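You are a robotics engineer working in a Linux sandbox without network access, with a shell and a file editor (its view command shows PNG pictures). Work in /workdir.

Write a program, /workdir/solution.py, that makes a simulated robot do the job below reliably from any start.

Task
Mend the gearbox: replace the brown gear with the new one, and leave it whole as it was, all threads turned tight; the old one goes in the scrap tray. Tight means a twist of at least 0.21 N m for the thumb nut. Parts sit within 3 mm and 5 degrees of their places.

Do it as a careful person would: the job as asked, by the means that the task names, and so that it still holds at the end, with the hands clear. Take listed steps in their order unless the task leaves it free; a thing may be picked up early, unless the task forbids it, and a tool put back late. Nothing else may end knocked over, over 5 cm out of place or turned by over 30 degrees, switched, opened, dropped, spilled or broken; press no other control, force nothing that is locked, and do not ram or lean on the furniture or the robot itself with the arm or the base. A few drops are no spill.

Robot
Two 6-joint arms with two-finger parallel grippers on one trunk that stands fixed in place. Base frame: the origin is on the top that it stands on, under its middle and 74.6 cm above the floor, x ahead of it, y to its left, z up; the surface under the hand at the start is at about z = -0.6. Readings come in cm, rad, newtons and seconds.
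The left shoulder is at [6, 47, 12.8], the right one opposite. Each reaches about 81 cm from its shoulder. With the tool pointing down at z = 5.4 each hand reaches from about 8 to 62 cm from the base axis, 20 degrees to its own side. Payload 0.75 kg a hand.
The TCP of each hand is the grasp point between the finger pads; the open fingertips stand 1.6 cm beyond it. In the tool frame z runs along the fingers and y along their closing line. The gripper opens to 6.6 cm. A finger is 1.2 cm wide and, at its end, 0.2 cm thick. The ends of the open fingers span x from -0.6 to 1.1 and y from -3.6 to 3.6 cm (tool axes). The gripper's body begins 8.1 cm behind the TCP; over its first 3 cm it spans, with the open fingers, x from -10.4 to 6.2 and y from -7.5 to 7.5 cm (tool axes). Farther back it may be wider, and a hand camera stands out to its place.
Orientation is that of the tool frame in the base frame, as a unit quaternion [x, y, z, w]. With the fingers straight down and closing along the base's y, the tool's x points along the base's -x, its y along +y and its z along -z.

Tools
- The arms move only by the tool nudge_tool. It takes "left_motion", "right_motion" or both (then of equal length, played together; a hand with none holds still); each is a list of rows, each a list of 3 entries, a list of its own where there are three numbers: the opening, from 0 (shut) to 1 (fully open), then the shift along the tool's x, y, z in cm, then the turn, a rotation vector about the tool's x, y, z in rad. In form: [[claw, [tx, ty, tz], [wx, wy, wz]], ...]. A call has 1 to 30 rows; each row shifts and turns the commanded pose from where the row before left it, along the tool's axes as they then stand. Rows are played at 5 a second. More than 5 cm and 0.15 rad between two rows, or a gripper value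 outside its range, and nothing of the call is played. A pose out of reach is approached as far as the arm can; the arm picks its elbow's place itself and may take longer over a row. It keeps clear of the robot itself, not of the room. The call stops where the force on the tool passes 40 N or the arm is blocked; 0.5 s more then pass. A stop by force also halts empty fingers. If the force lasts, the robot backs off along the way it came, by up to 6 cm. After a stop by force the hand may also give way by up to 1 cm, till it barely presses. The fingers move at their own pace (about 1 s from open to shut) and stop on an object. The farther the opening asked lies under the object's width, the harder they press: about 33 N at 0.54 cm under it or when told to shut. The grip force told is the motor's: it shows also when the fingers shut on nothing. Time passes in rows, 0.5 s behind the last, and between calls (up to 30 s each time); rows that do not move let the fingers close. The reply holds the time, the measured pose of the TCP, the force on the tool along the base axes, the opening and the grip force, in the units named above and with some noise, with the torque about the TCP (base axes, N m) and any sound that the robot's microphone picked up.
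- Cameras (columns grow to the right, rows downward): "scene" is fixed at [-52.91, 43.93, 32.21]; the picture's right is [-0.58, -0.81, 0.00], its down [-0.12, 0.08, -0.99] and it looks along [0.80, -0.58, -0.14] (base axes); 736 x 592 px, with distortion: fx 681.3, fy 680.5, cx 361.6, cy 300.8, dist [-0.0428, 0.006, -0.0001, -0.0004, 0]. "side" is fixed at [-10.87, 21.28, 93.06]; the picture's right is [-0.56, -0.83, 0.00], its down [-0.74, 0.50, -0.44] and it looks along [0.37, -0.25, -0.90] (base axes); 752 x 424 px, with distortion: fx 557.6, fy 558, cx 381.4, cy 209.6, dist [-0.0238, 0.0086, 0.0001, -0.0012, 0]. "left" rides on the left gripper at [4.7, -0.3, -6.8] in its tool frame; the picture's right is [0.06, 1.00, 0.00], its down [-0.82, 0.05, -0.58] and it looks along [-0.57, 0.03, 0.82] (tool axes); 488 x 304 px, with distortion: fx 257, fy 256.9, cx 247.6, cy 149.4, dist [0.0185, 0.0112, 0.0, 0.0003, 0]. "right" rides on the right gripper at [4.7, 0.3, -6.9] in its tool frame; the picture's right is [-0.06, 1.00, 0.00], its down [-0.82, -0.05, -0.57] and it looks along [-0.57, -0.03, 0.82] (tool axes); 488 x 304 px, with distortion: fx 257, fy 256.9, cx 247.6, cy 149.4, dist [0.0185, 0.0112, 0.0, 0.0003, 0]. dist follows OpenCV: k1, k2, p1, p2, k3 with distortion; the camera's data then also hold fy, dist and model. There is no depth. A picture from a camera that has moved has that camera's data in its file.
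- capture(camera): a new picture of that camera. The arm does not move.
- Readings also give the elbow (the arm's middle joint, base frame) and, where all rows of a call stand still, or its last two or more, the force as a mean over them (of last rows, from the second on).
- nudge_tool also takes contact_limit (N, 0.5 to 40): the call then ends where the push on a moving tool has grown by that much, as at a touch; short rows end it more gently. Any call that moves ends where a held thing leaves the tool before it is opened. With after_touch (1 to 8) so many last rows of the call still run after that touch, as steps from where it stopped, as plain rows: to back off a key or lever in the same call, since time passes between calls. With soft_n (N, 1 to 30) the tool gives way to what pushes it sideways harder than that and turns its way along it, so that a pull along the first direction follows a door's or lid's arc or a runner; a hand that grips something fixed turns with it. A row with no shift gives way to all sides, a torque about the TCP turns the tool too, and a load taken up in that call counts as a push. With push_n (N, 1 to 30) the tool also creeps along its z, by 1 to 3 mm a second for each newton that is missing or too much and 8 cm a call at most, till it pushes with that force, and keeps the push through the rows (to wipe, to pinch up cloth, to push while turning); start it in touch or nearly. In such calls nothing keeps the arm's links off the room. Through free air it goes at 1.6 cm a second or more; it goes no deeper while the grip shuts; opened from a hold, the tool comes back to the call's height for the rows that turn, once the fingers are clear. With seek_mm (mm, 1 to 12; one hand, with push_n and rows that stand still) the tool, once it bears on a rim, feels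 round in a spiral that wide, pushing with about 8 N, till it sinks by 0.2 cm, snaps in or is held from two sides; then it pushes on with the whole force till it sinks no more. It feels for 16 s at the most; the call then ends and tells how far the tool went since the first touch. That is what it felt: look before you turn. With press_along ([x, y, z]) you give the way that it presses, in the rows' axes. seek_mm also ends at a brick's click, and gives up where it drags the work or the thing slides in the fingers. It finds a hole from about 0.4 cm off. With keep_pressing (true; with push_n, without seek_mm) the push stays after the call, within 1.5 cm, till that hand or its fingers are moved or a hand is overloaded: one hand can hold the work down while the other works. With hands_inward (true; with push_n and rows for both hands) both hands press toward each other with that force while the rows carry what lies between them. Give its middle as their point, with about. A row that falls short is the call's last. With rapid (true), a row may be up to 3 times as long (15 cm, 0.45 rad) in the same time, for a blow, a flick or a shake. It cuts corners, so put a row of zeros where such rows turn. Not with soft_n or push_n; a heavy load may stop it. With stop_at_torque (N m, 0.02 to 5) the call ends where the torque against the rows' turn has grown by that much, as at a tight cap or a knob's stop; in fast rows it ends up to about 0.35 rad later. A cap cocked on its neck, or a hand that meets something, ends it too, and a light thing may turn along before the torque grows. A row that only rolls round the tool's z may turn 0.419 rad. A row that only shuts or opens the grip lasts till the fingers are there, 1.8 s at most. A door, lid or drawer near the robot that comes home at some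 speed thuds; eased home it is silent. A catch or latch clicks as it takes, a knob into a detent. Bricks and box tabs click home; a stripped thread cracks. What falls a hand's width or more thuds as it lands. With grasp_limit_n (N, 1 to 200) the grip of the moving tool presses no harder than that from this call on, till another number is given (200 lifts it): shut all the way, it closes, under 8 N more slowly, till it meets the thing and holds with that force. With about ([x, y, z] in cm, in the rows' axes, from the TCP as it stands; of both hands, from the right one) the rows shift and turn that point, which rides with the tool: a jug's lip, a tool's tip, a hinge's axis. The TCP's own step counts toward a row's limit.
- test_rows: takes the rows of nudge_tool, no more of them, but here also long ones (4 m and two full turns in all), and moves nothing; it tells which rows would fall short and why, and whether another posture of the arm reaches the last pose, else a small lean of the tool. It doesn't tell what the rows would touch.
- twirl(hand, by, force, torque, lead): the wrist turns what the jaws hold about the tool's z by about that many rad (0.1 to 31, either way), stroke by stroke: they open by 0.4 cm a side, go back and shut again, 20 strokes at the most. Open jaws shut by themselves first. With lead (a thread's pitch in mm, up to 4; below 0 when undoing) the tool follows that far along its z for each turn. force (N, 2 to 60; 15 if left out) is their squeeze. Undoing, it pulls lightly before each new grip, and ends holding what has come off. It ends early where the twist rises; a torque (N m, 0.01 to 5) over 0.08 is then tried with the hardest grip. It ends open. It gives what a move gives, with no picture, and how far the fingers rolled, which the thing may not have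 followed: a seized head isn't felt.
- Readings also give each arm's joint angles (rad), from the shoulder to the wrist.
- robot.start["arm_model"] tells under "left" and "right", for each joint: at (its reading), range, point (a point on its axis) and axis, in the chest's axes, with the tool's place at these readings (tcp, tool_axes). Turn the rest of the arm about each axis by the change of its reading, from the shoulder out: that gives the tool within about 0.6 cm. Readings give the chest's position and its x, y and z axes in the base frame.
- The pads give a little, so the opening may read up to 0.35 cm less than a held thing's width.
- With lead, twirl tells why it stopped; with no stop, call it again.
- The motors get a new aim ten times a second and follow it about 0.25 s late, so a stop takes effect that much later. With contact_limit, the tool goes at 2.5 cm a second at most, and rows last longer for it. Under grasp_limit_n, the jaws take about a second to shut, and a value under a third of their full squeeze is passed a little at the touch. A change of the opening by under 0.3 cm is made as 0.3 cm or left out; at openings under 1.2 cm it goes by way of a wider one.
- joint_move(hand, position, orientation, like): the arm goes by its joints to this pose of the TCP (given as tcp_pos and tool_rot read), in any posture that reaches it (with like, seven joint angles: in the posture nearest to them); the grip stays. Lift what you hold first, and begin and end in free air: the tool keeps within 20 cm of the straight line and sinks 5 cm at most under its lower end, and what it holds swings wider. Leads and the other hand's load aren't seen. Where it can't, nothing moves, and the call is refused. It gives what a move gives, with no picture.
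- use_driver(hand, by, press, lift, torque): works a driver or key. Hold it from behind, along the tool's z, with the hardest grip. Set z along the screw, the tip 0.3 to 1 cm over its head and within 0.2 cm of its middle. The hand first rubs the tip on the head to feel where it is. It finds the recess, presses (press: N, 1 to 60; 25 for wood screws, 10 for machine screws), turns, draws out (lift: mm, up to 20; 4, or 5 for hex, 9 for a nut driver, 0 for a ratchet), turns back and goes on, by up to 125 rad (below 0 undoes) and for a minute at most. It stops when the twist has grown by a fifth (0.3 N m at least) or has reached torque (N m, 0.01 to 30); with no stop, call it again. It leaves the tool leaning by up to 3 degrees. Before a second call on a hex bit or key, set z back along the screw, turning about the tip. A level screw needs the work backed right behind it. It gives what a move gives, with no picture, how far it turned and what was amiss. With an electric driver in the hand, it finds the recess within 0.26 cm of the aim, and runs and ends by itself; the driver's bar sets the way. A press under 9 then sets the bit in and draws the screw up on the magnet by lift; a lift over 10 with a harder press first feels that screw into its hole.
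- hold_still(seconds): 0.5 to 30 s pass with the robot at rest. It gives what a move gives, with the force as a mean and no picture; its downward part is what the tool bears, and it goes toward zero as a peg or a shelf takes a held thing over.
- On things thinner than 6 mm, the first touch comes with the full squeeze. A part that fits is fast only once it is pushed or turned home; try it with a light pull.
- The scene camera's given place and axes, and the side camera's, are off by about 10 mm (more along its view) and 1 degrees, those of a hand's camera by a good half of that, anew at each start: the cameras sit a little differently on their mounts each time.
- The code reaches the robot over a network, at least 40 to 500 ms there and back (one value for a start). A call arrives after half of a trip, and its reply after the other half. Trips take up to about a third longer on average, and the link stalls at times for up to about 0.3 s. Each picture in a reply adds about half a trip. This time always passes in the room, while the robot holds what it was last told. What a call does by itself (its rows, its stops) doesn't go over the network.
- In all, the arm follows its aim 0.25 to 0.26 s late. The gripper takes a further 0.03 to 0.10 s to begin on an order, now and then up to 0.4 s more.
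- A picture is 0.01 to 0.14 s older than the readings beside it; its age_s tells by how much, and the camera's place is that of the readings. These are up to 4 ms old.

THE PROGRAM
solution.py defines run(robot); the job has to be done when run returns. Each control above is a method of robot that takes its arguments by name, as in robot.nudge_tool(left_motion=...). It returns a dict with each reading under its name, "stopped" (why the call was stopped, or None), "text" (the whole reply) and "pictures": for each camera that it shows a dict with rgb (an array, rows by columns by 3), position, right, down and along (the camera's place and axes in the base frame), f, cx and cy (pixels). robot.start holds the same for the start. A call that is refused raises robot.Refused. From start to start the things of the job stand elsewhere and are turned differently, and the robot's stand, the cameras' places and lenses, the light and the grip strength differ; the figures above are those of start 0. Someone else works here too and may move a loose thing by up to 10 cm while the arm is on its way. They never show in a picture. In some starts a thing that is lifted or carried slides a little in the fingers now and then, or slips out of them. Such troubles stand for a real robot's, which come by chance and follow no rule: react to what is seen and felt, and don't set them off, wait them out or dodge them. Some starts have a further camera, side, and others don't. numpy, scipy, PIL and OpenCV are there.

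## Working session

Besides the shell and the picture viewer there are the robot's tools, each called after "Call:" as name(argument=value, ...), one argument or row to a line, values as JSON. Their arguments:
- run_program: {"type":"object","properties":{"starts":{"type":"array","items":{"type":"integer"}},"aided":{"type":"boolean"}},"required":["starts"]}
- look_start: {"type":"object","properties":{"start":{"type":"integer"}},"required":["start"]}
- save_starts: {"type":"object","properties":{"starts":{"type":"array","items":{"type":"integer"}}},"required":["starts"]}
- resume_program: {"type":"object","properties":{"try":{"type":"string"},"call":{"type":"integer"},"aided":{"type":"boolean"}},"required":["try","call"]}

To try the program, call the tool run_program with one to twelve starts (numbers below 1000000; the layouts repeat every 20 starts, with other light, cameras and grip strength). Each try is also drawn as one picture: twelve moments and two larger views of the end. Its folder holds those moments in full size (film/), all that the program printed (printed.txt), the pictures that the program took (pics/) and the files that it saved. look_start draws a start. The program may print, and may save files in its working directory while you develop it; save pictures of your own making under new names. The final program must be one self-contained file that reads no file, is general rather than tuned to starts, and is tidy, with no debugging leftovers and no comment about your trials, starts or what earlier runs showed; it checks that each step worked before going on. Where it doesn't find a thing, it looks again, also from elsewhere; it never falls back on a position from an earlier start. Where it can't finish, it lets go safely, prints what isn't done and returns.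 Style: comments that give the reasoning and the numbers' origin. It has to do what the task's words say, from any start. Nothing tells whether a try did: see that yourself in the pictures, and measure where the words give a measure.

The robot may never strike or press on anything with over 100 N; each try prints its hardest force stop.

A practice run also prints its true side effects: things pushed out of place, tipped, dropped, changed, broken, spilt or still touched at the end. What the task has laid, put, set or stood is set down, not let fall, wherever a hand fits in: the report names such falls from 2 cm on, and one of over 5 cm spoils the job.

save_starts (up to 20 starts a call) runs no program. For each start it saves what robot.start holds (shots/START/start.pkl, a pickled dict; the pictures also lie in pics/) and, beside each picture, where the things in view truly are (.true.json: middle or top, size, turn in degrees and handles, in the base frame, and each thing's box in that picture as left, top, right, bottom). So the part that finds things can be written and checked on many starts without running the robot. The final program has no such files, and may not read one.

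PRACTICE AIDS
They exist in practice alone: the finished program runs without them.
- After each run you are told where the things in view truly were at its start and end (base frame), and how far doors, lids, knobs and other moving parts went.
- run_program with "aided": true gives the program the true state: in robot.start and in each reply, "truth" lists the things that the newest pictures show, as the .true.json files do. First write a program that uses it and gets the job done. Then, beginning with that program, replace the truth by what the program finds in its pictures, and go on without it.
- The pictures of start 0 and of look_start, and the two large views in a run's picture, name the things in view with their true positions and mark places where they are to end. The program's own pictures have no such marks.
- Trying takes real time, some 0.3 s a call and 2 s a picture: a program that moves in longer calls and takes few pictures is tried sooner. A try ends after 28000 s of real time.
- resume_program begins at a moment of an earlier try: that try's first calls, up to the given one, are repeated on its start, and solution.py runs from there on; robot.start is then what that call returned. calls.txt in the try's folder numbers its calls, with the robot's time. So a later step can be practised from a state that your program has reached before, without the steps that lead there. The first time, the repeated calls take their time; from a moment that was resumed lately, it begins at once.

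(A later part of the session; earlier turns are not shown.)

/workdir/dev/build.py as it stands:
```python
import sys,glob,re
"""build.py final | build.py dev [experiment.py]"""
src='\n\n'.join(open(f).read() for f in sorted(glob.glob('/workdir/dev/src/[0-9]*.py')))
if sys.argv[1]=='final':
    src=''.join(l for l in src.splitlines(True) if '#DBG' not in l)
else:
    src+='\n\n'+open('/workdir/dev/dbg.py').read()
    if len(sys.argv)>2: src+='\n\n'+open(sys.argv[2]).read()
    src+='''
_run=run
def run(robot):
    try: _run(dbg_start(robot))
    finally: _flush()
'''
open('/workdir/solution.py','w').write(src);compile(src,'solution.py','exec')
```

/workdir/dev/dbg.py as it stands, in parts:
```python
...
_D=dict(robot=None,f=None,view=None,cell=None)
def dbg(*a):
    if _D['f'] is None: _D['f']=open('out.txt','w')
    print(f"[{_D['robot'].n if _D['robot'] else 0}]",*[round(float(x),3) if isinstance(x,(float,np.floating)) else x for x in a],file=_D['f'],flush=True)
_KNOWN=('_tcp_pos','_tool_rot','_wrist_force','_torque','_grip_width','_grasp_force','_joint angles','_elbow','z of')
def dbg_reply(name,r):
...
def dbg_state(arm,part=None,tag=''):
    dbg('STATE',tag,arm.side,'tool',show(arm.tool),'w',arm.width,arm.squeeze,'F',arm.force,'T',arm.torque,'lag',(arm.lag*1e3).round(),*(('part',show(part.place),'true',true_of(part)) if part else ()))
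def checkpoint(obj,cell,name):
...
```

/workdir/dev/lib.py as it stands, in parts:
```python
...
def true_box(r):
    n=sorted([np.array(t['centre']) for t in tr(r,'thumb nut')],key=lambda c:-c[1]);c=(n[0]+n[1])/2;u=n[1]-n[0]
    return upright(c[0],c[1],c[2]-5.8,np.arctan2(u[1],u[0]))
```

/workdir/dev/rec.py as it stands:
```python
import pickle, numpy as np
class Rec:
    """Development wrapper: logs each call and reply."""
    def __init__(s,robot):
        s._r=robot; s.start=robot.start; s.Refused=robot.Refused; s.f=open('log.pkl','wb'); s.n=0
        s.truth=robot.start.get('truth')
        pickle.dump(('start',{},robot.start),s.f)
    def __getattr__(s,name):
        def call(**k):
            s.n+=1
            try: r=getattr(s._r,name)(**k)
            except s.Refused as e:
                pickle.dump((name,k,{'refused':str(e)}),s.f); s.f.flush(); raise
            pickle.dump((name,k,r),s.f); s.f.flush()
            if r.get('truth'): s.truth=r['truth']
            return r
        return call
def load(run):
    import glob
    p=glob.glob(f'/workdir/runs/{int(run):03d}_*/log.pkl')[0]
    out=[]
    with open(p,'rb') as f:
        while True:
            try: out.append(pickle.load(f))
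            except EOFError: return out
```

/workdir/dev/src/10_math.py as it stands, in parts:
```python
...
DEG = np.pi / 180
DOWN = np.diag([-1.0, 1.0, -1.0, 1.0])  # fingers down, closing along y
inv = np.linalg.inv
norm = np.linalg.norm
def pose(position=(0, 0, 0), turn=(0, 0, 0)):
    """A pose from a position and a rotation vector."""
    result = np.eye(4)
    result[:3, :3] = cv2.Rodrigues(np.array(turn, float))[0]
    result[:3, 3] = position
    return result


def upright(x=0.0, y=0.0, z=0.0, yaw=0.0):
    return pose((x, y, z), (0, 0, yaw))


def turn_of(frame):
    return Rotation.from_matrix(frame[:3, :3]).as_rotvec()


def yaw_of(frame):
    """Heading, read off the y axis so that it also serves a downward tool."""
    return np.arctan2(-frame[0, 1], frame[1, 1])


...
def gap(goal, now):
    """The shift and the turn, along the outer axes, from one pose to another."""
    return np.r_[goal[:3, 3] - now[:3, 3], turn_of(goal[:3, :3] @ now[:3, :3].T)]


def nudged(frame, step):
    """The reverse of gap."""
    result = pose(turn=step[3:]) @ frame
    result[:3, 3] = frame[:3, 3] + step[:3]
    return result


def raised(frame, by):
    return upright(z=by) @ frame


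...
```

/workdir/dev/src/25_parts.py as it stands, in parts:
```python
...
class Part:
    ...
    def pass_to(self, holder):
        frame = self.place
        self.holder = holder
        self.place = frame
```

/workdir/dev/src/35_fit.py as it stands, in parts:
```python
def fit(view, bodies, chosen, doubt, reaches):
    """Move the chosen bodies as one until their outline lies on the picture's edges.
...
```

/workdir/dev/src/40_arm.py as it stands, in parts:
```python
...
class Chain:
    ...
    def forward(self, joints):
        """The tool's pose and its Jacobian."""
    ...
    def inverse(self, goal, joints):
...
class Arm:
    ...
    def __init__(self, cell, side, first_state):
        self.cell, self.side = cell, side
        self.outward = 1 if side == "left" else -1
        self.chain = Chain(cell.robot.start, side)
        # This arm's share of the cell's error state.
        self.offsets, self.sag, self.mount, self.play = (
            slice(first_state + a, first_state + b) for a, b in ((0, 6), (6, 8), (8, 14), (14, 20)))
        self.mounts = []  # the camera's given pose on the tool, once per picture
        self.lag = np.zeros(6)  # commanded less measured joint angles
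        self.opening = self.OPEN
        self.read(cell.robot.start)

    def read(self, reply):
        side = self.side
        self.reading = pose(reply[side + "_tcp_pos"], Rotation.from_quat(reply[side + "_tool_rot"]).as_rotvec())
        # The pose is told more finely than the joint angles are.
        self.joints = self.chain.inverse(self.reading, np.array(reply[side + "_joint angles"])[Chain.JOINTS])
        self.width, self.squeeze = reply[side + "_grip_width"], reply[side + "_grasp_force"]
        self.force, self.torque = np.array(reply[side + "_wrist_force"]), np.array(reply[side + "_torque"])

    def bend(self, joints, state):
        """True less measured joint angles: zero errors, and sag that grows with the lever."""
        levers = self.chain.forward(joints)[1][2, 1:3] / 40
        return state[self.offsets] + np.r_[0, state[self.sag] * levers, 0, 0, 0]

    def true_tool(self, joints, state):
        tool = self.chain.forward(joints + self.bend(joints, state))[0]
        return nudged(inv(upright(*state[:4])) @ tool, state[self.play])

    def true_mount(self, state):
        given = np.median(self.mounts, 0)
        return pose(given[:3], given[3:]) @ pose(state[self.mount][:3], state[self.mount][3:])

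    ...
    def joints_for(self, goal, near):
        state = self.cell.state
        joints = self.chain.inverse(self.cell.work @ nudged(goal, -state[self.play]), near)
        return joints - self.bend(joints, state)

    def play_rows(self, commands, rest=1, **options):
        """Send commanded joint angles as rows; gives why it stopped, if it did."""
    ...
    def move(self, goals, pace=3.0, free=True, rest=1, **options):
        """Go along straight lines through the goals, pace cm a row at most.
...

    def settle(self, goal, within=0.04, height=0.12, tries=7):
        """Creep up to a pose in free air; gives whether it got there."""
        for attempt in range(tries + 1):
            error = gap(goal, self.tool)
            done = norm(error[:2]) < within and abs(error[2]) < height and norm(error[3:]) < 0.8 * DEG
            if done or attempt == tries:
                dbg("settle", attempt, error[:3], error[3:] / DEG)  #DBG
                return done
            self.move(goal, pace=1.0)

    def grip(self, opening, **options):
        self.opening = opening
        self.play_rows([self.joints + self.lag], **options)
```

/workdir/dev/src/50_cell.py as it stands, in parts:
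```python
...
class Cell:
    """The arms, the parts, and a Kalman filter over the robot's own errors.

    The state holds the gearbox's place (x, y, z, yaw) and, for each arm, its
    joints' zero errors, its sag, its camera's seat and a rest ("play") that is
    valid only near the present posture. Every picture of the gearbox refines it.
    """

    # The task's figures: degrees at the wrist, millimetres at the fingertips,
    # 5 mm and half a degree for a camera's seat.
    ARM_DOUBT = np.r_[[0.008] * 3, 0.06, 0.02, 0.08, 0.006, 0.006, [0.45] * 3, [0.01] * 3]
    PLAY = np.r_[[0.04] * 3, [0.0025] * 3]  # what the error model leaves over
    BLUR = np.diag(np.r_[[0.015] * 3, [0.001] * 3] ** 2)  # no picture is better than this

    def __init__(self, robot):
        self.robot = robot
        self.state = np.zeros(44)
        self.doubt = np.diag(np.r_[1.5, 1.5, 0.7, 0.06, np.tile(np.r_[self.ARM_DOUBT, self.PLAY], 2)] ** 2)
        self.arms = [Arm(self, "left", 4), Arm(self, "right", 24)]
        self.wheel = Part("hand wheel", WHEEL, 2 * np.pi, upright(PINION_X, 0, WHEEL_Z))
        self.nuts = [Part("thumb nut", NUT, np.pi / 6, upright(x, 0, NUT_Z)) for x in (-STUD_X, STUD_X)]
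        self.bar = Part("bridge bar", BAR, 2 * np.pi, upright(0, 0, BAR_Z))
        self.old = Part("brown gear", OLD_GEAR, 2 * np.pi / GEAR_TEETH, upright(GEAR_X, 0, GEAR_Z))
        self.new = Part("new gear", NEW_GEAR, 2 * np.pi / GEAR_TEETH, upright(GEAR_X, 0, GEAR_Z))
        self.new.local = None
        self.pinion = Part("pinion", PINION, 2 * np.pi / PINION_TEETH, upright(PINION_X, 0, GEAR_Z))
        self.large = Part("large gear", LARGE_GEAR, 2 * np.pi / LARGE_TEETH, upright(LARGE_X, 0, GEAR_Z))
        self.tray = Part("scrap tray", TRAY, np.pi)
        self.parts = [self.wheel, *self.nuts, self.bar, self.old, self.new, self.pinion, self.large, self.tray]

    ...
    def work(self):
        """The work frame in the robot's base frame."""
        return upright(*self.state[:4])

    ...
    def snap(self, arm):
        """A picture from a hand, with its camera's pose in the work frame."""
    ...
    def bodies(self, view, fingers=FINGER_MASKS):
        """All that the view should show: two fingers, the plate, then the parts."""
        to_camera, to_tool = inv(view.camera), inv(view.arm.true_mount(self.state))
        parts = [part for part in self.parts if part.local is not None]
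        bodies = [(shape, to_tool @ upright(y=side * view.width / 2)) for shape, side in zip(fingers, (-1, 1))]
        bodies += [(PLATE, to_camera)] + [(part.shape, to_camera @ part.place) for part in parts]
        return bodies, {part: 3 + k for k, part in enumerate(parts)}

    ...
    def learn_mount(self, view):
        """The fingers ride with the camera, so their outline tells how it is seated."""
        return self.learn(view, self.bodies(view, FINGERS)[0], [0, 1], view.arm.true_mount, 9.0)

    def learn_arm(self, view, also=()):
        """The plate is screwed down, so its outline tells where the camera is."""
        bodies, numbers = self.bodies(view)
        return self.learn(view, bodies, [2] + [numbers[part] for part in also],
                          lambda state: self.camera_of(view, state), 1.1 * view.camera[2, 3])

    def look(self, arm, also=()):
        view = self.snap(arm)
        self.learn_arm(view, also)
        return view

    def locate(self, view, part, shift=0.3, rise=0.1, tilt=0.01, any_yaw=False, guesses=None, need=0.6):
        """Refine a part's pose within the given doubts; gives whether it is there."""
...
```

Call:
run_program(
  starts=[16,15,8],
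  aided=true,
)

```text
start 16: the program ran to its end; ended at 252 s after 124 calls; force stops 0; side effects: none; picture: runs/007_start16/film.png
truly, at the start (base frame, cm): brass pinion middle [23.4, 7.4, 3.3], turned -80.0 degrees; large gear middle [25.2, -2.6, 1.8], turned -80.0 degrees; new gear middle [38.6, -8.2, 0.4], turned -161.0 degrees; bridge bar middle [24.4, 2.0, 3.7], turned -80.0 degrees; hand wheel middle [23.4, 7.4, 7.0], turned -80.0 degrees; thumb nut middle [22.5, 12.6, 5.0], turned -80.0 degrees; thumb nut middle [26.3, -8.7, 5.0], turned -80.0 degrees; brown gear middle [24.1, 3.4, 1.8], turned -80.0 degrees; scrap top [36.9, -21.4, -0.4], turned -81.0 degrees; scrap tray middle [36.9, -21.4, 0.5], turned -81.0 degrees; leaflet middle [58.1, 8.5, 12.5], turned -73.0 degrees
truly, at the end (base frame, cm): brass pinion middle [23.4, 7.4, 3.3], turned -80.0 degrees; large gear middle [25.2, -2.6, 1.8], turned -80.0 degrees; new gear middle [38.6, -8.2, 0.4], turned -161.0 degrees; bridge bar middle [24.4, 2.0, 3.7], turned -80.0 degrees; hand wheel middle [23.4, 7.4, 7.0], turned -80.0 degrees; thumb nut middle [22.5, 12.6, 5.0], turned -80.0 degrees; thumb nut middle [26.3, -8.7, 5.0], turned -80.0 degrees; brown gear middle [24.1, 3.4, 1.8], turned -80.0 degrees; scrap top [36.9, -21.4, -0.4], turned -81.0 degrees; scrap tray middle [36.9, -21.4, 0.5], turned -81.0 degrees

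start 15: the program ran to its end; ended at 217 s after 124 calls; force stops 0; side effects: none; picture: runs/007_start15/film.png
truly, at the start (base frame, cm): brass pinion middle [18.9, 6.7, 3.2], turned -76.0 degrees; large gear middle [21.4, -3.0, 1.7], turned -76.0 degrees; new gear middle [10.9, -20.6, 0.3], turned 154.0 degrees; bridge bar middle [20.2, 1.4, 3.6], turned -76.0 degrees; hand wheel middle [18.9, 6.7, 6.9], turned -76.0 degrees; thumb nut middle [17.6, 11.9, 4.9], turned -76.0 degrees; thumb nut middle [22.9, -9.0, 4.9], turned -76.0 degrees; brown gear middle [19.9, 2.8, 1.7], turned -76.0 degrees; scrap top [29.7, -26.0, -0.5], turned 145.0 degrees; scrap tray middle [29.7, -26.0, 0.4], turned 145.0 degrees; leaflet middle [47.8, 16.7, 12.4], turned -80.0 degrees
truly, at the end (base frame, cm): brass pinion middle [18.9, 6.7, 3.2], turned -76.0 degrees; large gear middle [21.4, -3.0, 1.7], turned -76.0 degrees; new gear middle [10.9, -20.6, 0.3], turned 154.0 degrees; bridge bar middle [20.2, 1.4, 3.6], turned -76.0 degrees; hand wheel middle [18.9, 6.7, 6.9], turned -76.0 degrees; thumb nut middle [17.6, 11.9, 4.9], turned -76.0 degrees; thumb nut middle [22.9, -9.0, 4.9], turned -76.0 degrees; brown gear middle [19.9, 2.8, 1.7], turned -76.0 degrees; scrap top [29.7, -26.0, -0.5], turned 145.0 degrees; scrap tray middle [29.7, -26.0, 0.4], turned 145.0 degrees; leaflet middle [47.8, 16.7, 12.4], turned -80.0 degrees

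start 8: the program ran to its end; ended at 249 s after 124 calls; force stops 0; side effects: none; picture: runs/007_start8/film.png
truly, at the start (base frame, cm): brass pinion middle [18.1, 7.2, 4.0], turned -99.0 degrees; large gear middle [16.5, -2.8, 2.5], turned -99.0 degrees; new gear middle [0.0, -19.5, 1.1], turned 151.0 degrees; bridge bar middle [17.2, 1.7, 4.4], turned -99.0 degrees; hand wheel middle [18.1, 7.2, 7.7], turned -99.0 degrees; thumb nut middle [19.0, 12.4, 5.7], turned -99.0 degrees; thumb nut middle [15.5, -8.9, 5.7], turned -99.0 degrees; brown gear middle [17.5, 3.2, 2.5], turned -99.0 degrees; scrap top [21.1, -23.1, 0.3], turned -106.0 degrees; scrap tray middle [21.1, -23.1, 1.2], turned -106.0 degrees; leaflet middle [45.0, -3.5, 13.2], turned -109.0 degrees
truly, at the end (base frame, cm): brass pinion middle [18.1, 7.2, 4.0], turned -99.0 degrees; large gear middle [16.5, -2.8, 2.5], turned -99.0 degrees; new gear middle [0.0, -19.5, 1.1], turned 151.0 degrees; bridge bar middle [17.2, 1.7, 4.4], turned -99.0 degrees; hand wheel middle [18.1, 7.2, 7.7], turned -99.0 degrees; thumb nut middle [19.0, 12.4, 5.7], turned -99.0 degrees; thumb nut middle [15.5, -8.9, 5.7], turned -99.0 degrees; brown gear middle [17.5, 3.2, 2.5], turned -99.0 degrees; scrap top [21.1, -23.1, 0.3], turned -106.0 degrees; scrap tray middle [21.1, -23.1, 1.2], turned -106.0 degrees; oil can middle [47.7, -53.8, 9.2], turned -87.0 degrees; leaflet middle [45.0, -3.5, 13.2], turned -109.0 degrees
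```

```bash
cd /workdir; grep -h -E "CAL|REPLY" runs/007*/out.txt; grep -h "POS A" runs/007*/out.txt | cut -d' ' -f2-;  grep -h "POS B" runs/007*/out.txt| cut -d' ' -f2-
```

```text
[3] REPLY nudge_tool 10.9 {'left_mean force': [-2.55, 5.93, -1.82], 'right_mean force': [2.84, 2.21, 2.79]}
[5] REPLY nudge_tool 13.7 {'left_mean force': [2.66, -6.92, 0.3], 'right_mean force': [3.15, 2.09, 2.51]}
[7] REPLY nudge_tool 17.2 {'left_mean force': [1.54, -6.08, 0.3], 'right_mean force': [3.06, 2.07, 1.99]}
[9] REPLY nudge_tool 22.5 {'left_mean force': [-2.29, 6.26, -1.3], 'right_mean force': [2.81, 2.15, 2.48]}
[11] REPLY nudge_tool 27.8 {'left_mean force': [1.04, -5.19, 0.43], 'right_mean force': [2.82, 1.75, 2.5]}
[13] REPLY nudge_tool 29.9 {'left_mean force': [-0.43, -1.2, -1.83], 'right_mean force': [3.18, 2.21, 2.62]}
[15] REPLY nudge_tool 32.4 {'left_mean force': [-0.7, -0.8, 1.92], 'right_mean force': [3.11, 2.16, 2.48]}
[17] REPLY nudge_tool 35.3 {'left_mean force': [-3.07, 4.28, -0.99], 'right_mean force': [2.89, 2.07, 2.61]}
[19] REPLY nudge_tool 39.5 {'left_mean force': [0.33, 3.53, -1.27], 'right_mean force': [3.28, 2.12, 2.27]}
[21] REPLY nudge_tool 41.8 {'left_mean force': [-2.13, 4.25, -0.45], 'right_mean force': [2.82, 1.75, 2.35]}
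[23] REPLY nudge_tool 47.3 {'left_mean force': [-1.53, 6.01, -1.12], 'right_mean force': [3.32, 2.22, 2.16]}
[25] REPLY nudge_tool 51.0 {'left_mean force': [-2.03, 5.79, -1.1], 'right_mean force': [3.08, 1.99, 2.7]}
[26] CAL left [ 0.32 -0.15  0.1   0.  ] [ 0.01 -0.06 -0.04  0.52 -1.16  1.73] [0.1  0.08] [ 0.6   0.22 -0.4 ] [-0.43 -0.05 -0.04] [-0.    0.02 -0.01 -0.   -0.   -0.  ]
[64] REPLY nudge_tool 116.0 {'left_mean force': [-0.43, -1.23, -3.05], 'right_mean force': [-3.99, -9.29, -3.0]}
[66] REPLY nudge_tool 118.8 {'left_mean force': [-0.47, -0.92, -3.24], 'right_mean force': [3.06, 8.12, 0.97]}
[68] REPLY nudge_tool 122.3 {'left_mean force': [-0.46, -1.2, -2.81], 'right_mean force': [2.18, 7.07, 0.46]}
[70] REPLY nudge_tool 127.6 {'left_mean force': [-0.33, -1.35, -2.71], 'right_mean force': [-2.28, -7.27, -1.68]}
[72] REPLY nudge_tool 132.9 {'left_mean force': [-0.3, -0.9, -2.85], 'right_mean force': [2.26, 5.14, 0.61]}
[74] REPLY nudge_tool 135.1 {'left_mean force': [-0.14, -0.68, -2.81], 'right_mean force': [-0.55, -0.05, -3.06]}
[76] REPLY nudge_tool 137.6 {'left_mean force': [-0.26, -0.99, -2.54], 'right_mean force': [0.12, 1.23, 2.15]}
[78] REPLY nudge_tool 140.5 {'left_mean force': [-0.48, -1.18, -2.65], 'right_mean force': [-3.79, -6.05, -1.24]}
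[80] REPLY nudge_tool 144.6 {'left_mean force': [-0.27, -1.17, -2.52], 'right_mean force': [2.12, 4.95, 0.23]}
[82] REPLY nudge_tool 146.9 {'left_mean force': [-0.32, -0.87, -2.64], 'right_mean force': [-2.72, -4.71, -0.48]}
[84] REPLY nudge_tool 152.4 {'left_mean force': [-0.34, -0.89, -2.59], 'right_mean force': [-2.0, -6.97, -1.9]}
[86] REPLY nudge_tool 156.1 {'left_mean force': [-0.32, -1.04, -2.5], 'right_mean force': [-1.34, -4.81, -0.91]}
[87] CAL right [0.61 0.08 0.19 0.01] [ 0.18  0.06 -0.22  0.57 -1.84  0.75] [0.12 0.3 ] [0.29 0.   0.55] [0.52 0.07 0.1 ] [-0.02 -0.01  0.02 -0.    0.   -0.  ]
[101] REPLY nudge_tool 179.4 {'left_mean force': [-0.24, -0.92, -2.57], 'right_mean force': [0.69, 1.04, 2.33]}
[102] REPLY nudge_tool 180.4 {'left_mean force': [-0.15, -1.17, -2.6], 'right_mean force': [0.62, 1.12, 2.07]}
[103] REPLY nudge_tool 181.3 {'left_mean force': [-0.2, -0.86, -2.54], 'right_mean force': [0.58, 0.99, 2.22]}
[104] REPLY nudge_tool 182.3 {'left_mean force': [-0.26, -0.98, -2.26], 'right_mean force': [0.26, 1.07, 2.38]}
[105] REPLY nudge_tool 183.2 {'left_mean force': [-0.26, -0.59, -2.46], 'right_mean force': [0.18, 0.75, 2.37]}
[116] REPLY nudge_tool 201.8 {'left_mean force': [0.11, -1.0, -2.48], 'right_mean force': [1.34, 3.24, -1.48]}
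[117] REPLY nudge_tool 202.7 {'left_mean force': [-0.42, -0.61, -2.1], 'right_mean force': [1.43, 3.13, -1.13]}
[3] REPLY nudge_tool 11.8 {'left_mean force': [-3.86, 6.81, -2.57], 'right_mean force': [3.43, 2.13, 2.93]}
[5] REPLY nudge_tool 15.2 {'left_mean force': [3.51, -7.28, 0.63], 'right_mean force': [3.0, 1.87, 2.85]}
[7] REPLY nudge_tool 19.3 {'left_mean force': [2.74, -5.95, 0.58], 'right_mean force': [3.09, 2.22, 2.92]}
[9] REPLY nudge_tool 25.2 {'left_mean force': [-2.34, 5.94, -1.34], 'right_mean force': [3.07, 2.07, 2.9]}
[11] REPLY nudge_tool 31.2 {'left_mean force': [2.03, -5.23, 0.26], 'right_mean force': [2.94, 2.27, 2.54]}
[13] REPLY nudge_tool 33.9 {'left_mean force': [-0.08, -1.43, -2.16], 'right_mean force': [2.98, 1.88, 2.64]}
[15] REPLY nudge_tool 37.0 {'left_mean force': [-0.38, -0.95, 2.45], 'right_mean force': [3.13, 2.1, 2.65]}
[17] REPLY nudge_tool 40.6 {'left_mean force': [-3.96, 3.79, -1.01], 'right_mean force': [3.02, 2.02, 2.51]}
[19] REPLY nudge_tool 45.4 {'left_mean force': [1.71, -5.06, 0.34], 'right_mean force': [3.23, 2.21, 2.74]}
[21] REPLY nudge_tool 48.3 {'left_mean force': [-2.42, 4.11, -0.18], 'right_mean force': [2.97, 1.84, 2.66]}
[23] REPLY nudge_tool 54.5 {'left_mean force': [-2.25, 5.72, -1.17], 'right_mean force': [3.25, 1.96, 2.64]}
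[25] REPLY nudge_tool 58.8 {'left_mean force': [-2.71, 5.75, -1.61], 'right_mean force': [2.79, 1.91, 2.59]}
[26] CAL left [1.45 1.19 0.08 0.03] [ 0.17  0.5  -0.22 -6.61  0.19  1.26] [ 0.15 -0.26] [-0.55  0.14  0.55] [-0.37  0.31 -0.1 ] [ 0.   -0.   -0.03  0.   -0.   -0.  ]
[44] REPLY nudge_tool 90.6 {'left_mean force': [0.34, -1.14, -2.2], 'right_mean force': [2.85, 2.07, 2.53]}
[64] REPLY nudge_tool 133.3 {'left_mean force': [-0.58, -0.93, -3.35], 'right_mean force': [-0.02, -1.02, 0.42]}
[66] REPLY nudge_tool 136.7 {'left_mean force': [-0.37, -0.95, -3.01], 'right_mean force': [3.99, 9.19, 1.22]}
[68] REPLY nudge_tool 140.9 {'left_mean force': [-0.48, -1.19, -3.22], 'right_mean force': [2.5, 7.18, 0.56]}
[70] REPLY nudge_tool 146.8 {'left_mean force': [-0.46, -1.06, -2.97], 'right_mean force': [-3.04, -7.8, -1.76]}
[72] REPLY nudge_tool 152.8 {'left_mean force': [-0.41, -0.78, -3.18], 'right_mean force': [2.68, 5.79, 0.99]}
[74] REPLY nudge_tool 155.5 {'left_mean force': [-0.37, -0.81, -3.16], 'right_mean force': [-0.16, 0.16, -3.43]}
[76] REPLY nudge_tool 158.6 {'left_mean force': [-0.14, -1.21, -2.83], 'right_mean force': [-0.34, 0.95, 1.97]}
[78] REPLY nudge_tool 162.2 {'left_mean force': [-0.09, -0.79, -3.3], 'right_mean force': [-4.2, -6.55, -1.14]}
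[80] REPLY nudge_tool 166.9 {'left_mean force': [-0.21, -0.68, -3.0], 'right_mean force': [2.68, 5.43, 0.55]}
[82] REPLY nudge_tool 169.8 {'left_mean force': [-0.36, -0.67, -2.82], 'right_mean force': [-3.75, -5.39, -0.67]}
[84] REPLY nudge_tool 176.0 {'left_mean force': [-0.07, -1.13, -3.26], 'right_mean force': [-1.98, -6.1, -1.32]}
[86] REPLY nudge_tool 180.3 {'left_mean force': [-0.41, -0.7, -2.69], 'right_mean force': [-3.06, -7.56, -1.68]}
[87] CAL right [ 0.11  0.36 -0.07  0.  ] [-0.11  0.52 -0.23  1.42 -1.02 -4.1 ] [0.3  0.14] [-0.25 -0.16  0.54] [-0.33  0.59 -0.19] [-0.01  0.03  0.01 -0.    0.   -0.  ]
[3] REPLY nudge_tool 9.8 {'left_mean force': [-2.72, 7.45, -2.57], 'right_mean force': [3.13, 2.19, 2.62]}
[5] REPLY nudge_tool 13.4 {'left_mean force': [2.09, -7.41, 0.63], 'right_mean force': [3.23, 1.74, 2.46]}
[7] REPLY nudge_tool 17.5 {'left_mean force': [1.31, -6.07, 0.4], 'right_mean force': [3.02, 1.72, 2.28]}
[9] REPLY nudge_tool 23.5 {'left_mean force': [-1.04, 6.57, -1.5], 'right_mean force': [3.16, 1.8, 2.42]}
[11] REPLY nudge_tool 29.4 {'left_mean force': [1.44, -4.59, 0.35], 'right_mean force': [3.16, 1.57, 2.47]}
[13] REPLY nudge_tool 32.1 {'left_mean force': [-0.53, -0.07, -3.05], 'right_mean force': [2.83, 1.73, 2.6]}
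[15] REPLY nudge_tool 35.3 {'left_mean force': [-0.67, -1.18, 2.4], 'right_mean force': [2.96, 2.06, 2.25]}
[17] REPLY nudge_tool 38.8 {'left_mean force': [-3.02, 5.19, -1.18], 'right_mean force': [3.3, 2.14, 2.42]}
[19] REPLY nudge_tool 43.5 {'left_mean force': [1.2, -4.66, 0.51], 'right_mean force': [3.35, 1.65, 2.84]}
[21] REPLY nudge_tool 46.4 {'left_mean force': [-2.0, 4.76, -0.65], 'right_mean force': [2.62, 2.09, 2.57]}
[23] REPLY nudge_tool 52.6 {'left_mean force': [-0.91, 6.03, -1.31], 'right_mean force': [2.94, 2.12, 2.65]}
[25] REPLY nudge_tool 56.9 {'left_mean force': [-1.34, 6.29, -1.69], 'right_mean force': [2.99, 1.53, 2.71]}
[26] CAL left [-1.18 -0.42  0.05 -0.01] [-0.1  -0.04 -0.    3.01  1.37  1.63] [ 0.06 -0.13] [-0.07 -0.26  1.  ] [-0.4   0.05 -0.28] [ 0.01 -0.01 -0.02 -0.   -0.   -0.  ]
[64] REPLY nudge_tool 131.6 {'left_mean force': [-0.76, -0.98, -2.99], 'right_mean force': [-2.33, -6.84, -2.09]}
[66] REPLY nudge_tool 135.0 {'left_mean force': [-0.95, -1.07, -3.0], 'right_mean force': [2.27, 7.71, 0.47]}
[68] REPLY nudge_tool 139.1 {'left_mean force': [-0.77, -0.63, -3.03], 'right_mean force': [1.14, 6.49, 0.14]}
[70] REPLY nudge_tool 145.0 {'left_mean force': [-0.94, -0.81, -3.36], 'right_mean force': [-0.8, -5.47, -1.14]}
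[72] REPLY nudge_tool 151.1 {'left_mean force': [-0.74, -0.49, -3.15], 'right_mean force': [0.45, 4.98, 0.62]}
[74] REPLY nudge_tool 153.7 {'left_mean force': [-0.68, -0.82, -2.89], 'right_mean force': [-0.19, 0.77, -2.65]}
[76] REPLY nudge_tool 156.8 {'left_mean force': [-0.83, -0.6, -2.98], 'right_mean force': [-0.68, 0.59, 2.25]}
[78] REPLY nudge_tool 160.3 {'left_mean force': [-0.85, -0.82, -3.03], 'right_mean force': [-3.2, -4.47, -0.87]}
[80] REPLY nudge_tool 165.1 {'left_mean force': [-1.18, -1.07, -2.8], 'right_mean force': [0.73, -0.06, -2.65]}
[82] REPLY nudge_tool 168.0 {'left_mean force': [-0.61, -0.4, -3.29], 'right_mean force': [-1.53, -4.68, 0.11]}
[84] REPLY nudge_tool 174.1 {'left_mean force': [-0.69, -0.53, -3.03], 'right_mean force': [-0.76, -5.24, -0.83]}
[86] REPLY nudge_tool 178.5 {'left_mean force': [-0.96, -0.8, -2.85], 'right_mean force': [-1.61, -6.12, -1.56]}
[87] CAL right [-0.4  -0.21  0.06  0.01] [ 0.93  0.13  0.15 -2.21  0.59 -1.07] [ 0.02 -0.12] [-0.04 -0.01  0.07] [-0.21  0.13  0.03] [ 0.01 -0.   -0.03  0.    0.   -0.  ]
[104] REPLY nudge_tool 209.2 {'left_mean force': [-0.77, -0.8, -3.02], 'right_mean force': [0.79, 3.88, -1.0]}
POS A [1.3 0.9 0.7 0.6 0.7 0.1] [-1.2 -0.6  0.9  0.8  0.5  0.4]
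POS A [0.9 1.3 1.7 1.1 0.8 0.9] [-0.2  2.4  2.3  2.1 -1.  -1.8]
POS A [0.5 0.5 0.7 1.3 1.6 0.9] [-0.7  0.1  0.2  2.7  2.6  1.7]
POS A [3.5 0.5 0.7 0.2 1.2 0.8] [-1.9  2.6  2.7  2.4  1.7 -0.9]
POS A [0.4 0.4 0.4 0.4 0.4 0.4] [0.2 0.2 0.2 0.2 0.2 0.2]
POS A [0.8 0.5 0.5 0.2 0.2 0.2] [0.5 1.9 1.9 0.  0.  0. ]
POS A [2.  1.  1.  0.4 0.9 1.4] [-1.5  1.5  1.3  1.4  1.2  1.3]
POS A [0.5 1.1 0.8 1.2 0.1 0.1] [1.8 1.7 1.6 1.2 0.  0. ]
POS A [0.7 0.3 1.  0.9 0.3 1.4] [ 0.1  1.6  1.5  1.5 -0.8  0.4]
POS A [1.9 1.2 0.9 1.2 1.2 1.2] [-0.6  0.6  2.6  2.4  2.4 -0.7]
POS A [0.4 0.8 0.8 0.6 0.6 1.2] [ 3.   3.1  3.1  1.4 -1.5 -1.2]
POS A [1.5 1.5 2.3 1.  1.2 1.1] [-0.2  1.5  2.8  1.6  1.8 -0.8]
POS A [2.1 0.1 0.4 1.1 0.6 1.2] [-1.6  0.5  0.6  0.7  1.8  0.6]
POS A [1.5 1.4 1.6 0.9 1.3 2. ] [ 0.6  2.1  2.5  0.6 -0.4 -1.2]
POS A [1.5 0.6 0.4 0.4 0.7 0.8] [-0.6 -0.1  0.2  0.2  0.6  0.6]
POS A [1.7 0.1 0.5 0.4 0.5 0.6] [-0.2  1.8  1.4 -0.2 -1.1 -0.9]
POS A [1.  0.8 0.7 0.4 0.5 1.2] [2.  2.  0.3 0.2 0.2 0.2]
POS A [1.3 0.6 0.4 0.8 0.3 0.2] [ 0.8  1.1  1.1  1.1 -0.3 -0.3]
POS B [1.4 0.2 0.4 1.1 0.8 0.6] [-0.8  0.3  0.2  0.7 -0.3 -1. ]
POS B [1.3 0.9 1.5 1.2 0.3 1.1] [-4.7  0.2 -0.2  0.3  1.3 -0.2]
POS B [1.5 0.9 0.6 1.5 0.5 0.8] [-4.2 -0.3 -0.8  1.  -0.1 -0.3]
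POS B [1.6 1.2 1.2 0.1 1.2 0.7] [-5.7 -1.2  1.1 -0.2  0.5 -0.3]
POS B [0.7 2.  1.6 0.5 0.5 1. ] [ 0.8 -0.2  1.3  1.9 -0.8 -0.9]
POS B [0.7 1.3 1.5 0.8 1.2 1.6] [-1.8  1.1  3.3 -3.8 -0.3  2.2]
POS B [1.6 0.7 0.6 0.1 0.9 0.5] [-4.6  0.9  0.5 -0.8  0.7 -0.7]
POS B [1.2 1.3 0.6 0.5 0.2 0.1] [-4.3  0.3  1.5 -0.1 -2.   1.7]
POS B [1.1 1.5 1.2 0.6 0.8 1.6] [ 1.1 -0.5 -0.1 -0.7  0.6 -0.4]
POS B [1.6 1.8 0.7 1.2 1.2 1.1] [-9.3  1.   2.3 -0.4 -1.8  0.6]
POS B [0.5 1.1 0.9 0.7 1.5 0.6] [-3.1 -0.3 -1.4  1.  -0.6 -0.2]
POS B [4.3 1.1 0.8 0.5 0.9 0.6] [-7.7  1.9 -0.2  0.1 -0.4  1.7]
POS B [0.4 1.1 0.5 1.7 0.8 1.3] [-1.9  1.2  0.5  0.1 -1.7  0.5]
POS B [1.6 0.1 1.  0.2 1.  1.3] [-2.3 -0.4 -0.9  0.   0.3  0.6]
POS B [1.  0.7 0.6 1.  0.6 1.3] [0.1 1.  0.  0.1 0.6 0.4]
POS B [0.8 0.8 1.4 1.3 0.7 0.9] [-2.2  1.3 -0.6 -0.8  0.9  0.2]
POS B [0.3 1.  0.7 0.8 0.7 0.9] [-4.1  1.7 -0.2  0.4 -0.1 -1. ]
POS B [3.3 1.8 1.1 0.9 1.  1.3] [-2.6  2.3  1.9 -1.2 -0.7 -0. ]
```

```bash
cd /workdir/dev; sed -i "s/'_elbow','z of')/'_elbow','z of','mean force')/" dbg.py; cat >> rec.py <<'E'
def load(run,start=None):
    import glob
    p=glob.glob(f'/workdir/runs/{int(run):03d}_start{"*" if start is None else start}/log.pkl')[0]
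    out=[]
    with open(p,'rb') as f:
        while True:
            try: out.append(pickle.load(f))
            except EOFError: return out
E
cat > /tmp/c.py <<'E'
import sys; sys.path.insert(0,'/workdir/dev')
import lib
from bundle import *
for n in('dbg','dbg_reply','dbg_view','dbg_located'): setattr(lib,n,lambda *a:None)
from scipy.optimize import least_squares
class Fake:
    def __init__(s,L): s.start=L[0][2]
    def __getattr__(s,n): return lambda **k:s.r
for run,st in((7,16),(7,15),(7,8)):
    L=load(run,st);f=Fake(L);c=Cell(f);G=true_box(L[0][2]);c.state[:4]=np.r_[G[:3,3],yaw_of(G)];data={'left':[],'right':[]}
    for n,k,r in L[1:]:
        f.r=r
        if n=='capture':
            A=c.arms[k['camera']=='right'];v=c.snap(A);c.learn_mount(v);c.learn_arm(v,[c.wheel,c.bar,*c.nuts])
            b,num=c.bodies(v);mv,H,h,sh=fit(v,b,[2,3,4,5,6],np.diag([1.]*3+[.01]*3),[4,3,2]);data[A.side].append((v.joints,mv@inv(v.camera),H))
        else: c.call(n)
    for A in c.arms:
        M0=A.true_mount(c.state);K=A.chain
        def pred(p,q):
            Jm=K.forward(q)[1];dq=p[:6].copy();dq[1:3]+=p[16:18]*Jm[2,1:3]/40
            T=K.forward(q+dq)[0];T[:3,3]-=p[18]*Jm[:3,3:]@dq[3:]
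            return inv(upright(*p[12:15])@G@upright(yaw=p[15]))@T@pose(p[19:22],p[22:25])@M0@pose(p[6:9],p[9:12])
        for name,sb,sk,stl,sr in(('joint',.03,0,0,0),('base',2,0,0,0),('k',.03,1,0,0),('k+base',2,1,0,0),('all',2,1,.5,.03)):
            sig=np.r_[[.02]*3,[.08]*3,[.01]*3,[.001]*3,[sb]*3,.003,.01,.01,sk,[stl]*3,[sr]*3]+1e-7
            def res(p,raw=False):
                o=[]
                for q,X,H in data[A.side]:
                    d=X@pred(p,q);e=np.r_[d[:3,3],turn_of(d)]
                    o.append(gap(inv(X)@inv(M0),pred(p,q)@inv(M0))*[10,10,10,1000,1000,1000] if raw else np.linalg.cholesky(inv(inv(H)+np.diag([.02]*3+[.001]*3)**2)).T@e)
                return np.array(o) if raw else np.r_[np.concatenate(o),p/sig]
            s=least_squares(res,np.zeros(25),x_scale=sig);p=s.x
            print(st,A.side[0],name,round(s.cost),p[:6]/DEG,'base',p[12:15],'sag',p[16:18]/DEG,'k',p[18].round(2),*((p[19:22],p[22:]/DEG,res(p,True).std(0)) if name=='all' else ()))
E
python3 /tmp/c.py
```

```text
16 l joint 97 [ 2.36  1.87 -1.49 -6.73  0.29  1.39] base [-0.03  0.1  -0.02] sag [ 0.67 -0.71] k 0.0
16 l base 74 [ 2.18  0.87 -0.75 -6.75  0.22  1.34] base [-0.01  0.42  0.05] sag [ 0.22 -0.55] k 0.0
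16 l k 83 [ 2.03  1.74 -1.05 -6.77  0.24  1.18] base [-0.04  0.09 -0.01] sag [ 0.58 -0.25] k 0.12
16 l k+base 61 [ 1.98  0.7  -0.33 -6.79  0.2   1.15] base [-0.12  0.38  0.08] sag [ 0.11 -0.09] k 0.12
16 l all 50 [ 1.95  0.48 -0.22 -6.82  0.2   1.  ] base [-0.11  0.43  0.07] sag [-0.02 -0.06] k 0.12 [ 0.03 -0.    0.04] [ 0.22  0.19 -0.14] [0.11 0.23 0.51 3.53 2.16 1.64]
16 r joint 66 [-0.18 -0.45  0.69  1.38 -1.12 -4.18] base [0.04 0.09 0.04] sag [-0.06  0.52] k 0.0
16 r base 54 [-0.39 -0.14  0.31  1.38 -1.07 -4.19] base [0.26 0.11 0.05] sag [0.08 0.32] k 0.0
16 r k 59 [-0.02 -0.17  0.22  1.39 -1.13 -4.05] base [0.03 0.06 0.02] sag [0.05 0.11] k 0.3
16 r k+base 52 [-0.32  0.04  0.09  1.39 -1.11 -4.12] base [0.27 0.08 0.  ] sag [0.15 0.11] k 0.17
16 r all 46 [-0.31 -0.08  0.08  1.38 -1.1  -3.6 ] base [0.27 0.07 0.08] sag [0.09 0.1 ] k 0.19 [ 0.01 -0.   -0.02] [-0.06  0.22 -0.51] [0.15 0.3  0.57 4.97 1.84 1.26]
15 l joint 54 [ 0.3  -0.68  0.36  0.46 -1.41  1.72] base [ 0.03 -0.07  0.05] sag [-0.19 -0.12] k 0.0
15 l base 38 [ 0.13 -0.22 -0.01  0.46 -1.15  1.74] base [ 0.21 -0.21  0.15] sag [-0.    0.14] k 0.0
15 l k 45 [ 0.39  0.01 -0.11  0.48 -1.35  1.81] base [ 0.02 -0.04  0.02] sag [ 0.08 -0.07] k 0.55
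15 l k+base 37 [ 0.16  0.01 -0.15  0.47 -1.18  1.77] base [ 0.21 -0.17  0.11] sag [0.09 0.11] k 0.26
15 l all 33 [ 0.2  -0.1  -0.19  0.46 -1.14  1.57] base [ 0.19 -0.16  0.22] sag [0.01 0.09] k 0.31 [ 0.02 -0.01 -0.06] [-0.03  0.17 -0.22] [0.1  0.23 0.58 3.07 1.12 1.16]
15 r joint 112 [ 0.83 -0.37  0.4   0.51 -2.2   1.01] base [0.06 0.1  0.09] sag [-0.05  0.45] k 0.0
15 r base 63 [-0.24 -0.09 -0.21  0.5  -1.78  0.83] base [ 1.   -0.03  0.31] sag [0.05 0.5 ] k 0.0
15 r k 83 [ 0.91  0.71 -0.55  0.53 -2.13  1.14] base [0.04 0.04 0.03] sag [0.36 0.2 ] k 0.54
15 r k+base 59 [-0.16  0.54 -0.6   0.52 -1.89  0.9 ] base [ 0.97 -0.08  0.17] sag [0.3  0.32] k 0.32
15 r all 44 [-0.08  0.32 -0.65  0.5  -1.82  0.85] base [ 0.91 -0.09  0.41] sag [0.17 0.33] k 0.4 [ 0.02  0.02 -0.14] [-0.16  0.29  0.12] [0.12 0.3  0.64 4.39 1.34 1.1 ]
8 l joint 49 [-1.6  -0.41  0.19  2.96  1.24  1.58] base [-0.02 -0.05  0.03] sag [-0.16 -0.21] k -0.0
8 l base 32 [-0.73 -0.25 -0.09  2.96  1.37  1.69] base [-0.68 -0.29  0.09] sag [-0.09 -0.28] k -0.0
8 l k 48 [-1.68 -0.34  0.29  2.95  1.25  1.54] base [-0.02 -0.05  0.03] sag [-0.14  0.01] k -0.06
8 l k+base 31 [-0.77 -0.17  0.04  2.95  1.36  1.65] base [-0.72 -0.29  0.08] sag [-0.06 -0.04] k -0.07
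8 l all 27 [-0.74 -0.19  0.03  2.95  1.36  1.46] base [-0.75 -0.31  0.05] sag [-0.08 -0.05] k -0.08 [ 0.02 -0.03  0.04] [ 0.05  0.13 -0.21] [0.14 0.11 0.35 2.69 1.16 1.2 ]
8 r joint 50 [ 0.54  1.08 -0.51 -2.26  0.62 -1.04] base [-0.01 -0.02  0.  ] sag [ 0.45 -0.24] k 0.0
8 r base 48 [ 0.6   0.68 -0.32 -2.27  0.65 -1.05] base [-0.09 -0.11  0.06] sag [ 0.27 -0.23] k 0.0
8 r k 44 [ 0.35  0.92 -0.24 -2.29  0.61 -1.16] base [-0.01 -0.02  0.01] sag [ 0.36 -0.01] k 0.22
8 r k+base 42 [ 0.48  0.52 -0.09 -2.29  0.69 -1.16] base [-0.15 -0.07  0.1 ] sag [0.18 0.02] k 0.23
8 r all 39 [ 0.44  0.41 -0.06 -2.31  0.67 -1.04] base [-0.12 -0.1   0.06] sag [ 0.12 -0.02] k 0.23 [ 0.02 -0.01  0.05] [-0.05  0.13 -0.15] [0.14 0.44 0.57 5.13 1.86 1.1 ]
```

```bash
cd /workdir/dev; python3 - <<'E'
import re
p='src/40_arm.py';s=open(p).read()
s=s.replace('''        self.offsets, self.sag, self.mount, self.play = (
            slice(first_state + a, first_state + b) for a, b in ((0, 6), (6, 8), (8, 14), (14, 20)))
''','''        bounds = first_state + np.array([0, 6, 8, 11, 17, 23])
        self.offsets, self.sag, self.foot, self.mount, self.play = map(slice, bounds, bounds[1:])
        # The fingertips are off by millimetres though the wrist is off by degrees,
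        # so the errors of the first three joints must mostly make up for the wrist's.
        levers = self.chain.forward(self.chain.zero)[1][:3]
        self.coupling = np.eye(6)
        self.coupling[:3, 3:] = -0.8 * np.linalg.solve(levers[:, :3], levers[:, 3:])
''')
s=s.replace("return state[self.offsets] + np.r_","return self.coupling @ state[self.offsets] + np.r_")
s=s.replace("inv(upright(*state[:4])) @ tool, state","inv(upright(*state[:4])) @ pose(state[self.foot]) @ tool, state")
s=s.replace("        joints = self.chain.inverse(self.cell.work @ nudged(goal, -state[self.play]), near)","        goal = pose(-state[self.foot]) @ self.cell.work @ nudged(goal, -state[self.play])\n        joints = self.chain.inverse(goal, near)")
a=s.index("    def settle");b=s.index("    def grip")
s=s[:a]+'''    def settle(self, goal, within=0.07, height=0.2, tries=6):
        """Creep up to a pose in free air; gives whether it got there.

        The wrist joints stick and then jump, so small shifts are left to the others.
        """
        for attempt in range(tries + 1):
            error = gap(goal, self.tool)
            square = norm(error[3:]) < 0.9 * DEG
            done = square and norm(error[:2]) < within and abs(error[2]) < height
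            if done or attempt == tries:
                dbg("settle", attempt, error[:3], error[3:] / DEG)  #DBG
                return done
            if not square or norm(error[:3]) > 0.8:
                self.move(goal, pace=1.0)
                continue
            change = np.linalg.solve(self.chain.forward(self.joints)[1][:3, :3],
                                     self.cell.work[:3, :3] @ error[:3])
            lag = self.lag.copy()
            worth = abs(change) > np.minimum((0.0007, 0.001, 0.0015), 0.99 * abs(change).max())
            lag[:3] = np.where(worth, change + np.sign(change) * self.SLACK[:3], lag[:3])
            self.play_rows([self.joints + lag])
            self.lag = np.clip(self.lag, -self.SLACK, self.SLACK)

'''+s[b:]
open(p,'w').write(s)
p='src/50_cell.py';s=open(p).read()
s=re.sub(r"ARM_DOUBT = .*","ARM_DOUBT = np.r_[[0.012] * 3, 0.06, 0.025, 0.06, 0.005, 0.005, [0.3] * 3, [0.45] * 3, [0.01] * 3]",s)
s=s.replace("np.r_[[0.04] * 3, [0.0025] * 3]","np.array([0.04, 0.04, 0.06, 0.004, 0.004, 0.002])").replace("np.zeros(44)","np.zeros(50)").replace('"right", 24','"right", 27')
s=s.replace("its sag, its camera's seat","its sag, its foot, its camera's seat")
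open(p,'w').write(s)
E
cat > ec.py <<'E'
TIP=1.5
def hand(x,y,z,yaw,tilt=0): return upright(x,y,z,yaw*DEG)@pose(turn=(0,tilt*DEG,0))@DOWN
def hold(x,y,tipz,yaw,pad=.33): return hand(x,y,tipz+TIP,yaw)@upright(-pad)
def calibrate(robot):
    c=Cell(robot);G=_D['G'];c.state[:4]=np.r_[G[:3,3],yaw_of(G)]
    L,R=c.arms
    for A in (L,R): A.move([inv(c.work)@hand(27,A.reading[1,3],28,0),inv(c.work)@hand(28,40*A.outward,28,0)])
    for A,s in((R,1),(L,-1)):
        for g in (hand(3*s,0,19,90,22),hand(8*s,0,14,90+90*s),hand(3*s,0,14,90-30*s)):
            A.move(g,rest=2);v=c.snap(A);c.learn_mount(v);c.learn_arm(v,[c.wheel,c.bar,*c.nuts])
        for p in (c.large,c.old): c.locate(v,p,.03,.02,.003,any_yaw=True)
        if A is R: A.move(inv(c.work)@hand(28,40*A.outward,28,0))
    return c
E
cat ec.py > e1.py; cat >> e1.py <<'E'
def run(robot):
    c=calibrate(robot);A=c.arms[0];checkpoint(c,c,'cal')
    W=c.wheel;g=hold(-5.5,0,5.2+1.5,0)
    A.move(raised(g,5));A.move(raised(g,2));v=c.look(A);c.locate(v,W,.1);A.settle(raised(g,2));A.move(g,1);A.settle(g,.1)
    A.grip(0,grasp_limit_n=20);dbg_state(A,W,'grip');v=c.look(A);c.locate(v,W,.1,.1,.03);W.pass_to(A)
    for dz in(.5,1,1.5,2,3):
        A.move(raised(g,dz),.5,free=False);dbg_state(A,W,'pull')
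    v=c.look(A);c.locate(v,W,.1,.1,.03)
    t=hold(-12,12,1.5,0);A.move([hold(-12,12,9.7,0),raised(t,1)],2);v=c.look(A);c.locate(v,W,.1,.1,.03)
    for dz in(.3,0,-.3,-.6):
        A.move(raised(t,dz),.5,free=False);dbg_state(A,W,'put')
    A.move(t,free=False);W.pass_to(None);A.grip(6.6);dbg_state(A,W,'open');A.move(raised(t,5));v=c.look(A);c.locate(v,W,.2,.1,.01)
    N=c.nuts[0];g=hold(-10.8,0,4.95+.45,0,.1)
    A.move([raised(t,9),raised(g,4)]);A.opening=4.5;A.move(raised(g,2));v=c.look(A);c.locate(v,N,.1);A.settle(raised(g,2));A.move(g,1);A.settle(g,.07,.1)
    v=c.look(A);c.locate(v,N,.1);checkpoint(c,c,'nut')
    A.grip(0,grasp_limit_n=200);dbg_state(A,N,'grip')
    for k in range(1):
        r=c.call('twirl',hand='left',by=-25,force=40,lead=-1.25);A.lag*=0;dbg_state(A,N,'twirl');v=c.look(A);c.locate(v,N,.1,.4,any_yaw=True)
    checkpoint(c,c,'tw')
E
python3 build.py dev e1.py
```

```text
(no output)
```

Call:
run_program(
  starts=[16],
  aided=true,
)

```text
start 16: the program ran to its end; ended at 162 s after 59 calls; force stops 0; side effects: none; picture: runs/008_start16/film.png
truly, at the start (base frame, cm): brass pinion middle [23.4, 7.4, 3.3], turned -80.0 degrees; large gear middle [25.2, -2.6, 1.8], turned -80.0 degrees; new gear middle [38.6, -8.2, 0.4], turned -161.0 degrees; bridge bar middle [24.4, 2.0, 3.7], turned -80.0 degrees; hand wheel middle [23.4, 7.4, 7.0], turned -80.0 degrees; thumb nut middle [22.5, 12.6, 5.0], turned -80.0 degrees; thumb nut middle [26.3, -8.7, 5.0], turned -80.0 degrees; brown gear middle [24.1, 3.4, 1.8], turned -80.0 degrees; scrap top [36.9, -21.4, -0.4], turned -81.0 degrees; scrap tray middle [36.9, -21.4, 0.5], turned -81.0 degrees; leaflet middle [58.1, 8.5, 12.5], turned -73.0 degrees
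truly, at the end (base frame, cm): brass pinion middle [23.4, 7.3, 3.3], turned -80.0 degrees; large gear middle [25.2, -2.6, 1.8], turned -80.0 degrees; new gear middle [38.6, -8.2, 0.4], turned -161.0 degrees; bridge bar middle [24.3, 2.0, 3.7], turned -80.0 degrees; hand wheel middle [34.1, 16.0, 1.8], turned -80.0 degrees; thumb nut middle [22.5, 12.6, 5.0], turned -22.0 degrees; thumb nut middle [26.3, -8.7, 5.0], turned -80.0 degrees; brown gear middle [24.1, 3.4, 1.8], turned -80.0 degrees; scrap top [36.9, -21.4, -0.4], turned -81.0 degrees; scrap tray middle [36.9, -21.4, 0.5], turned -81.0 degrees; leaflet middle [58.1, 8.5, 12.5], turned -73.0 degrees
```

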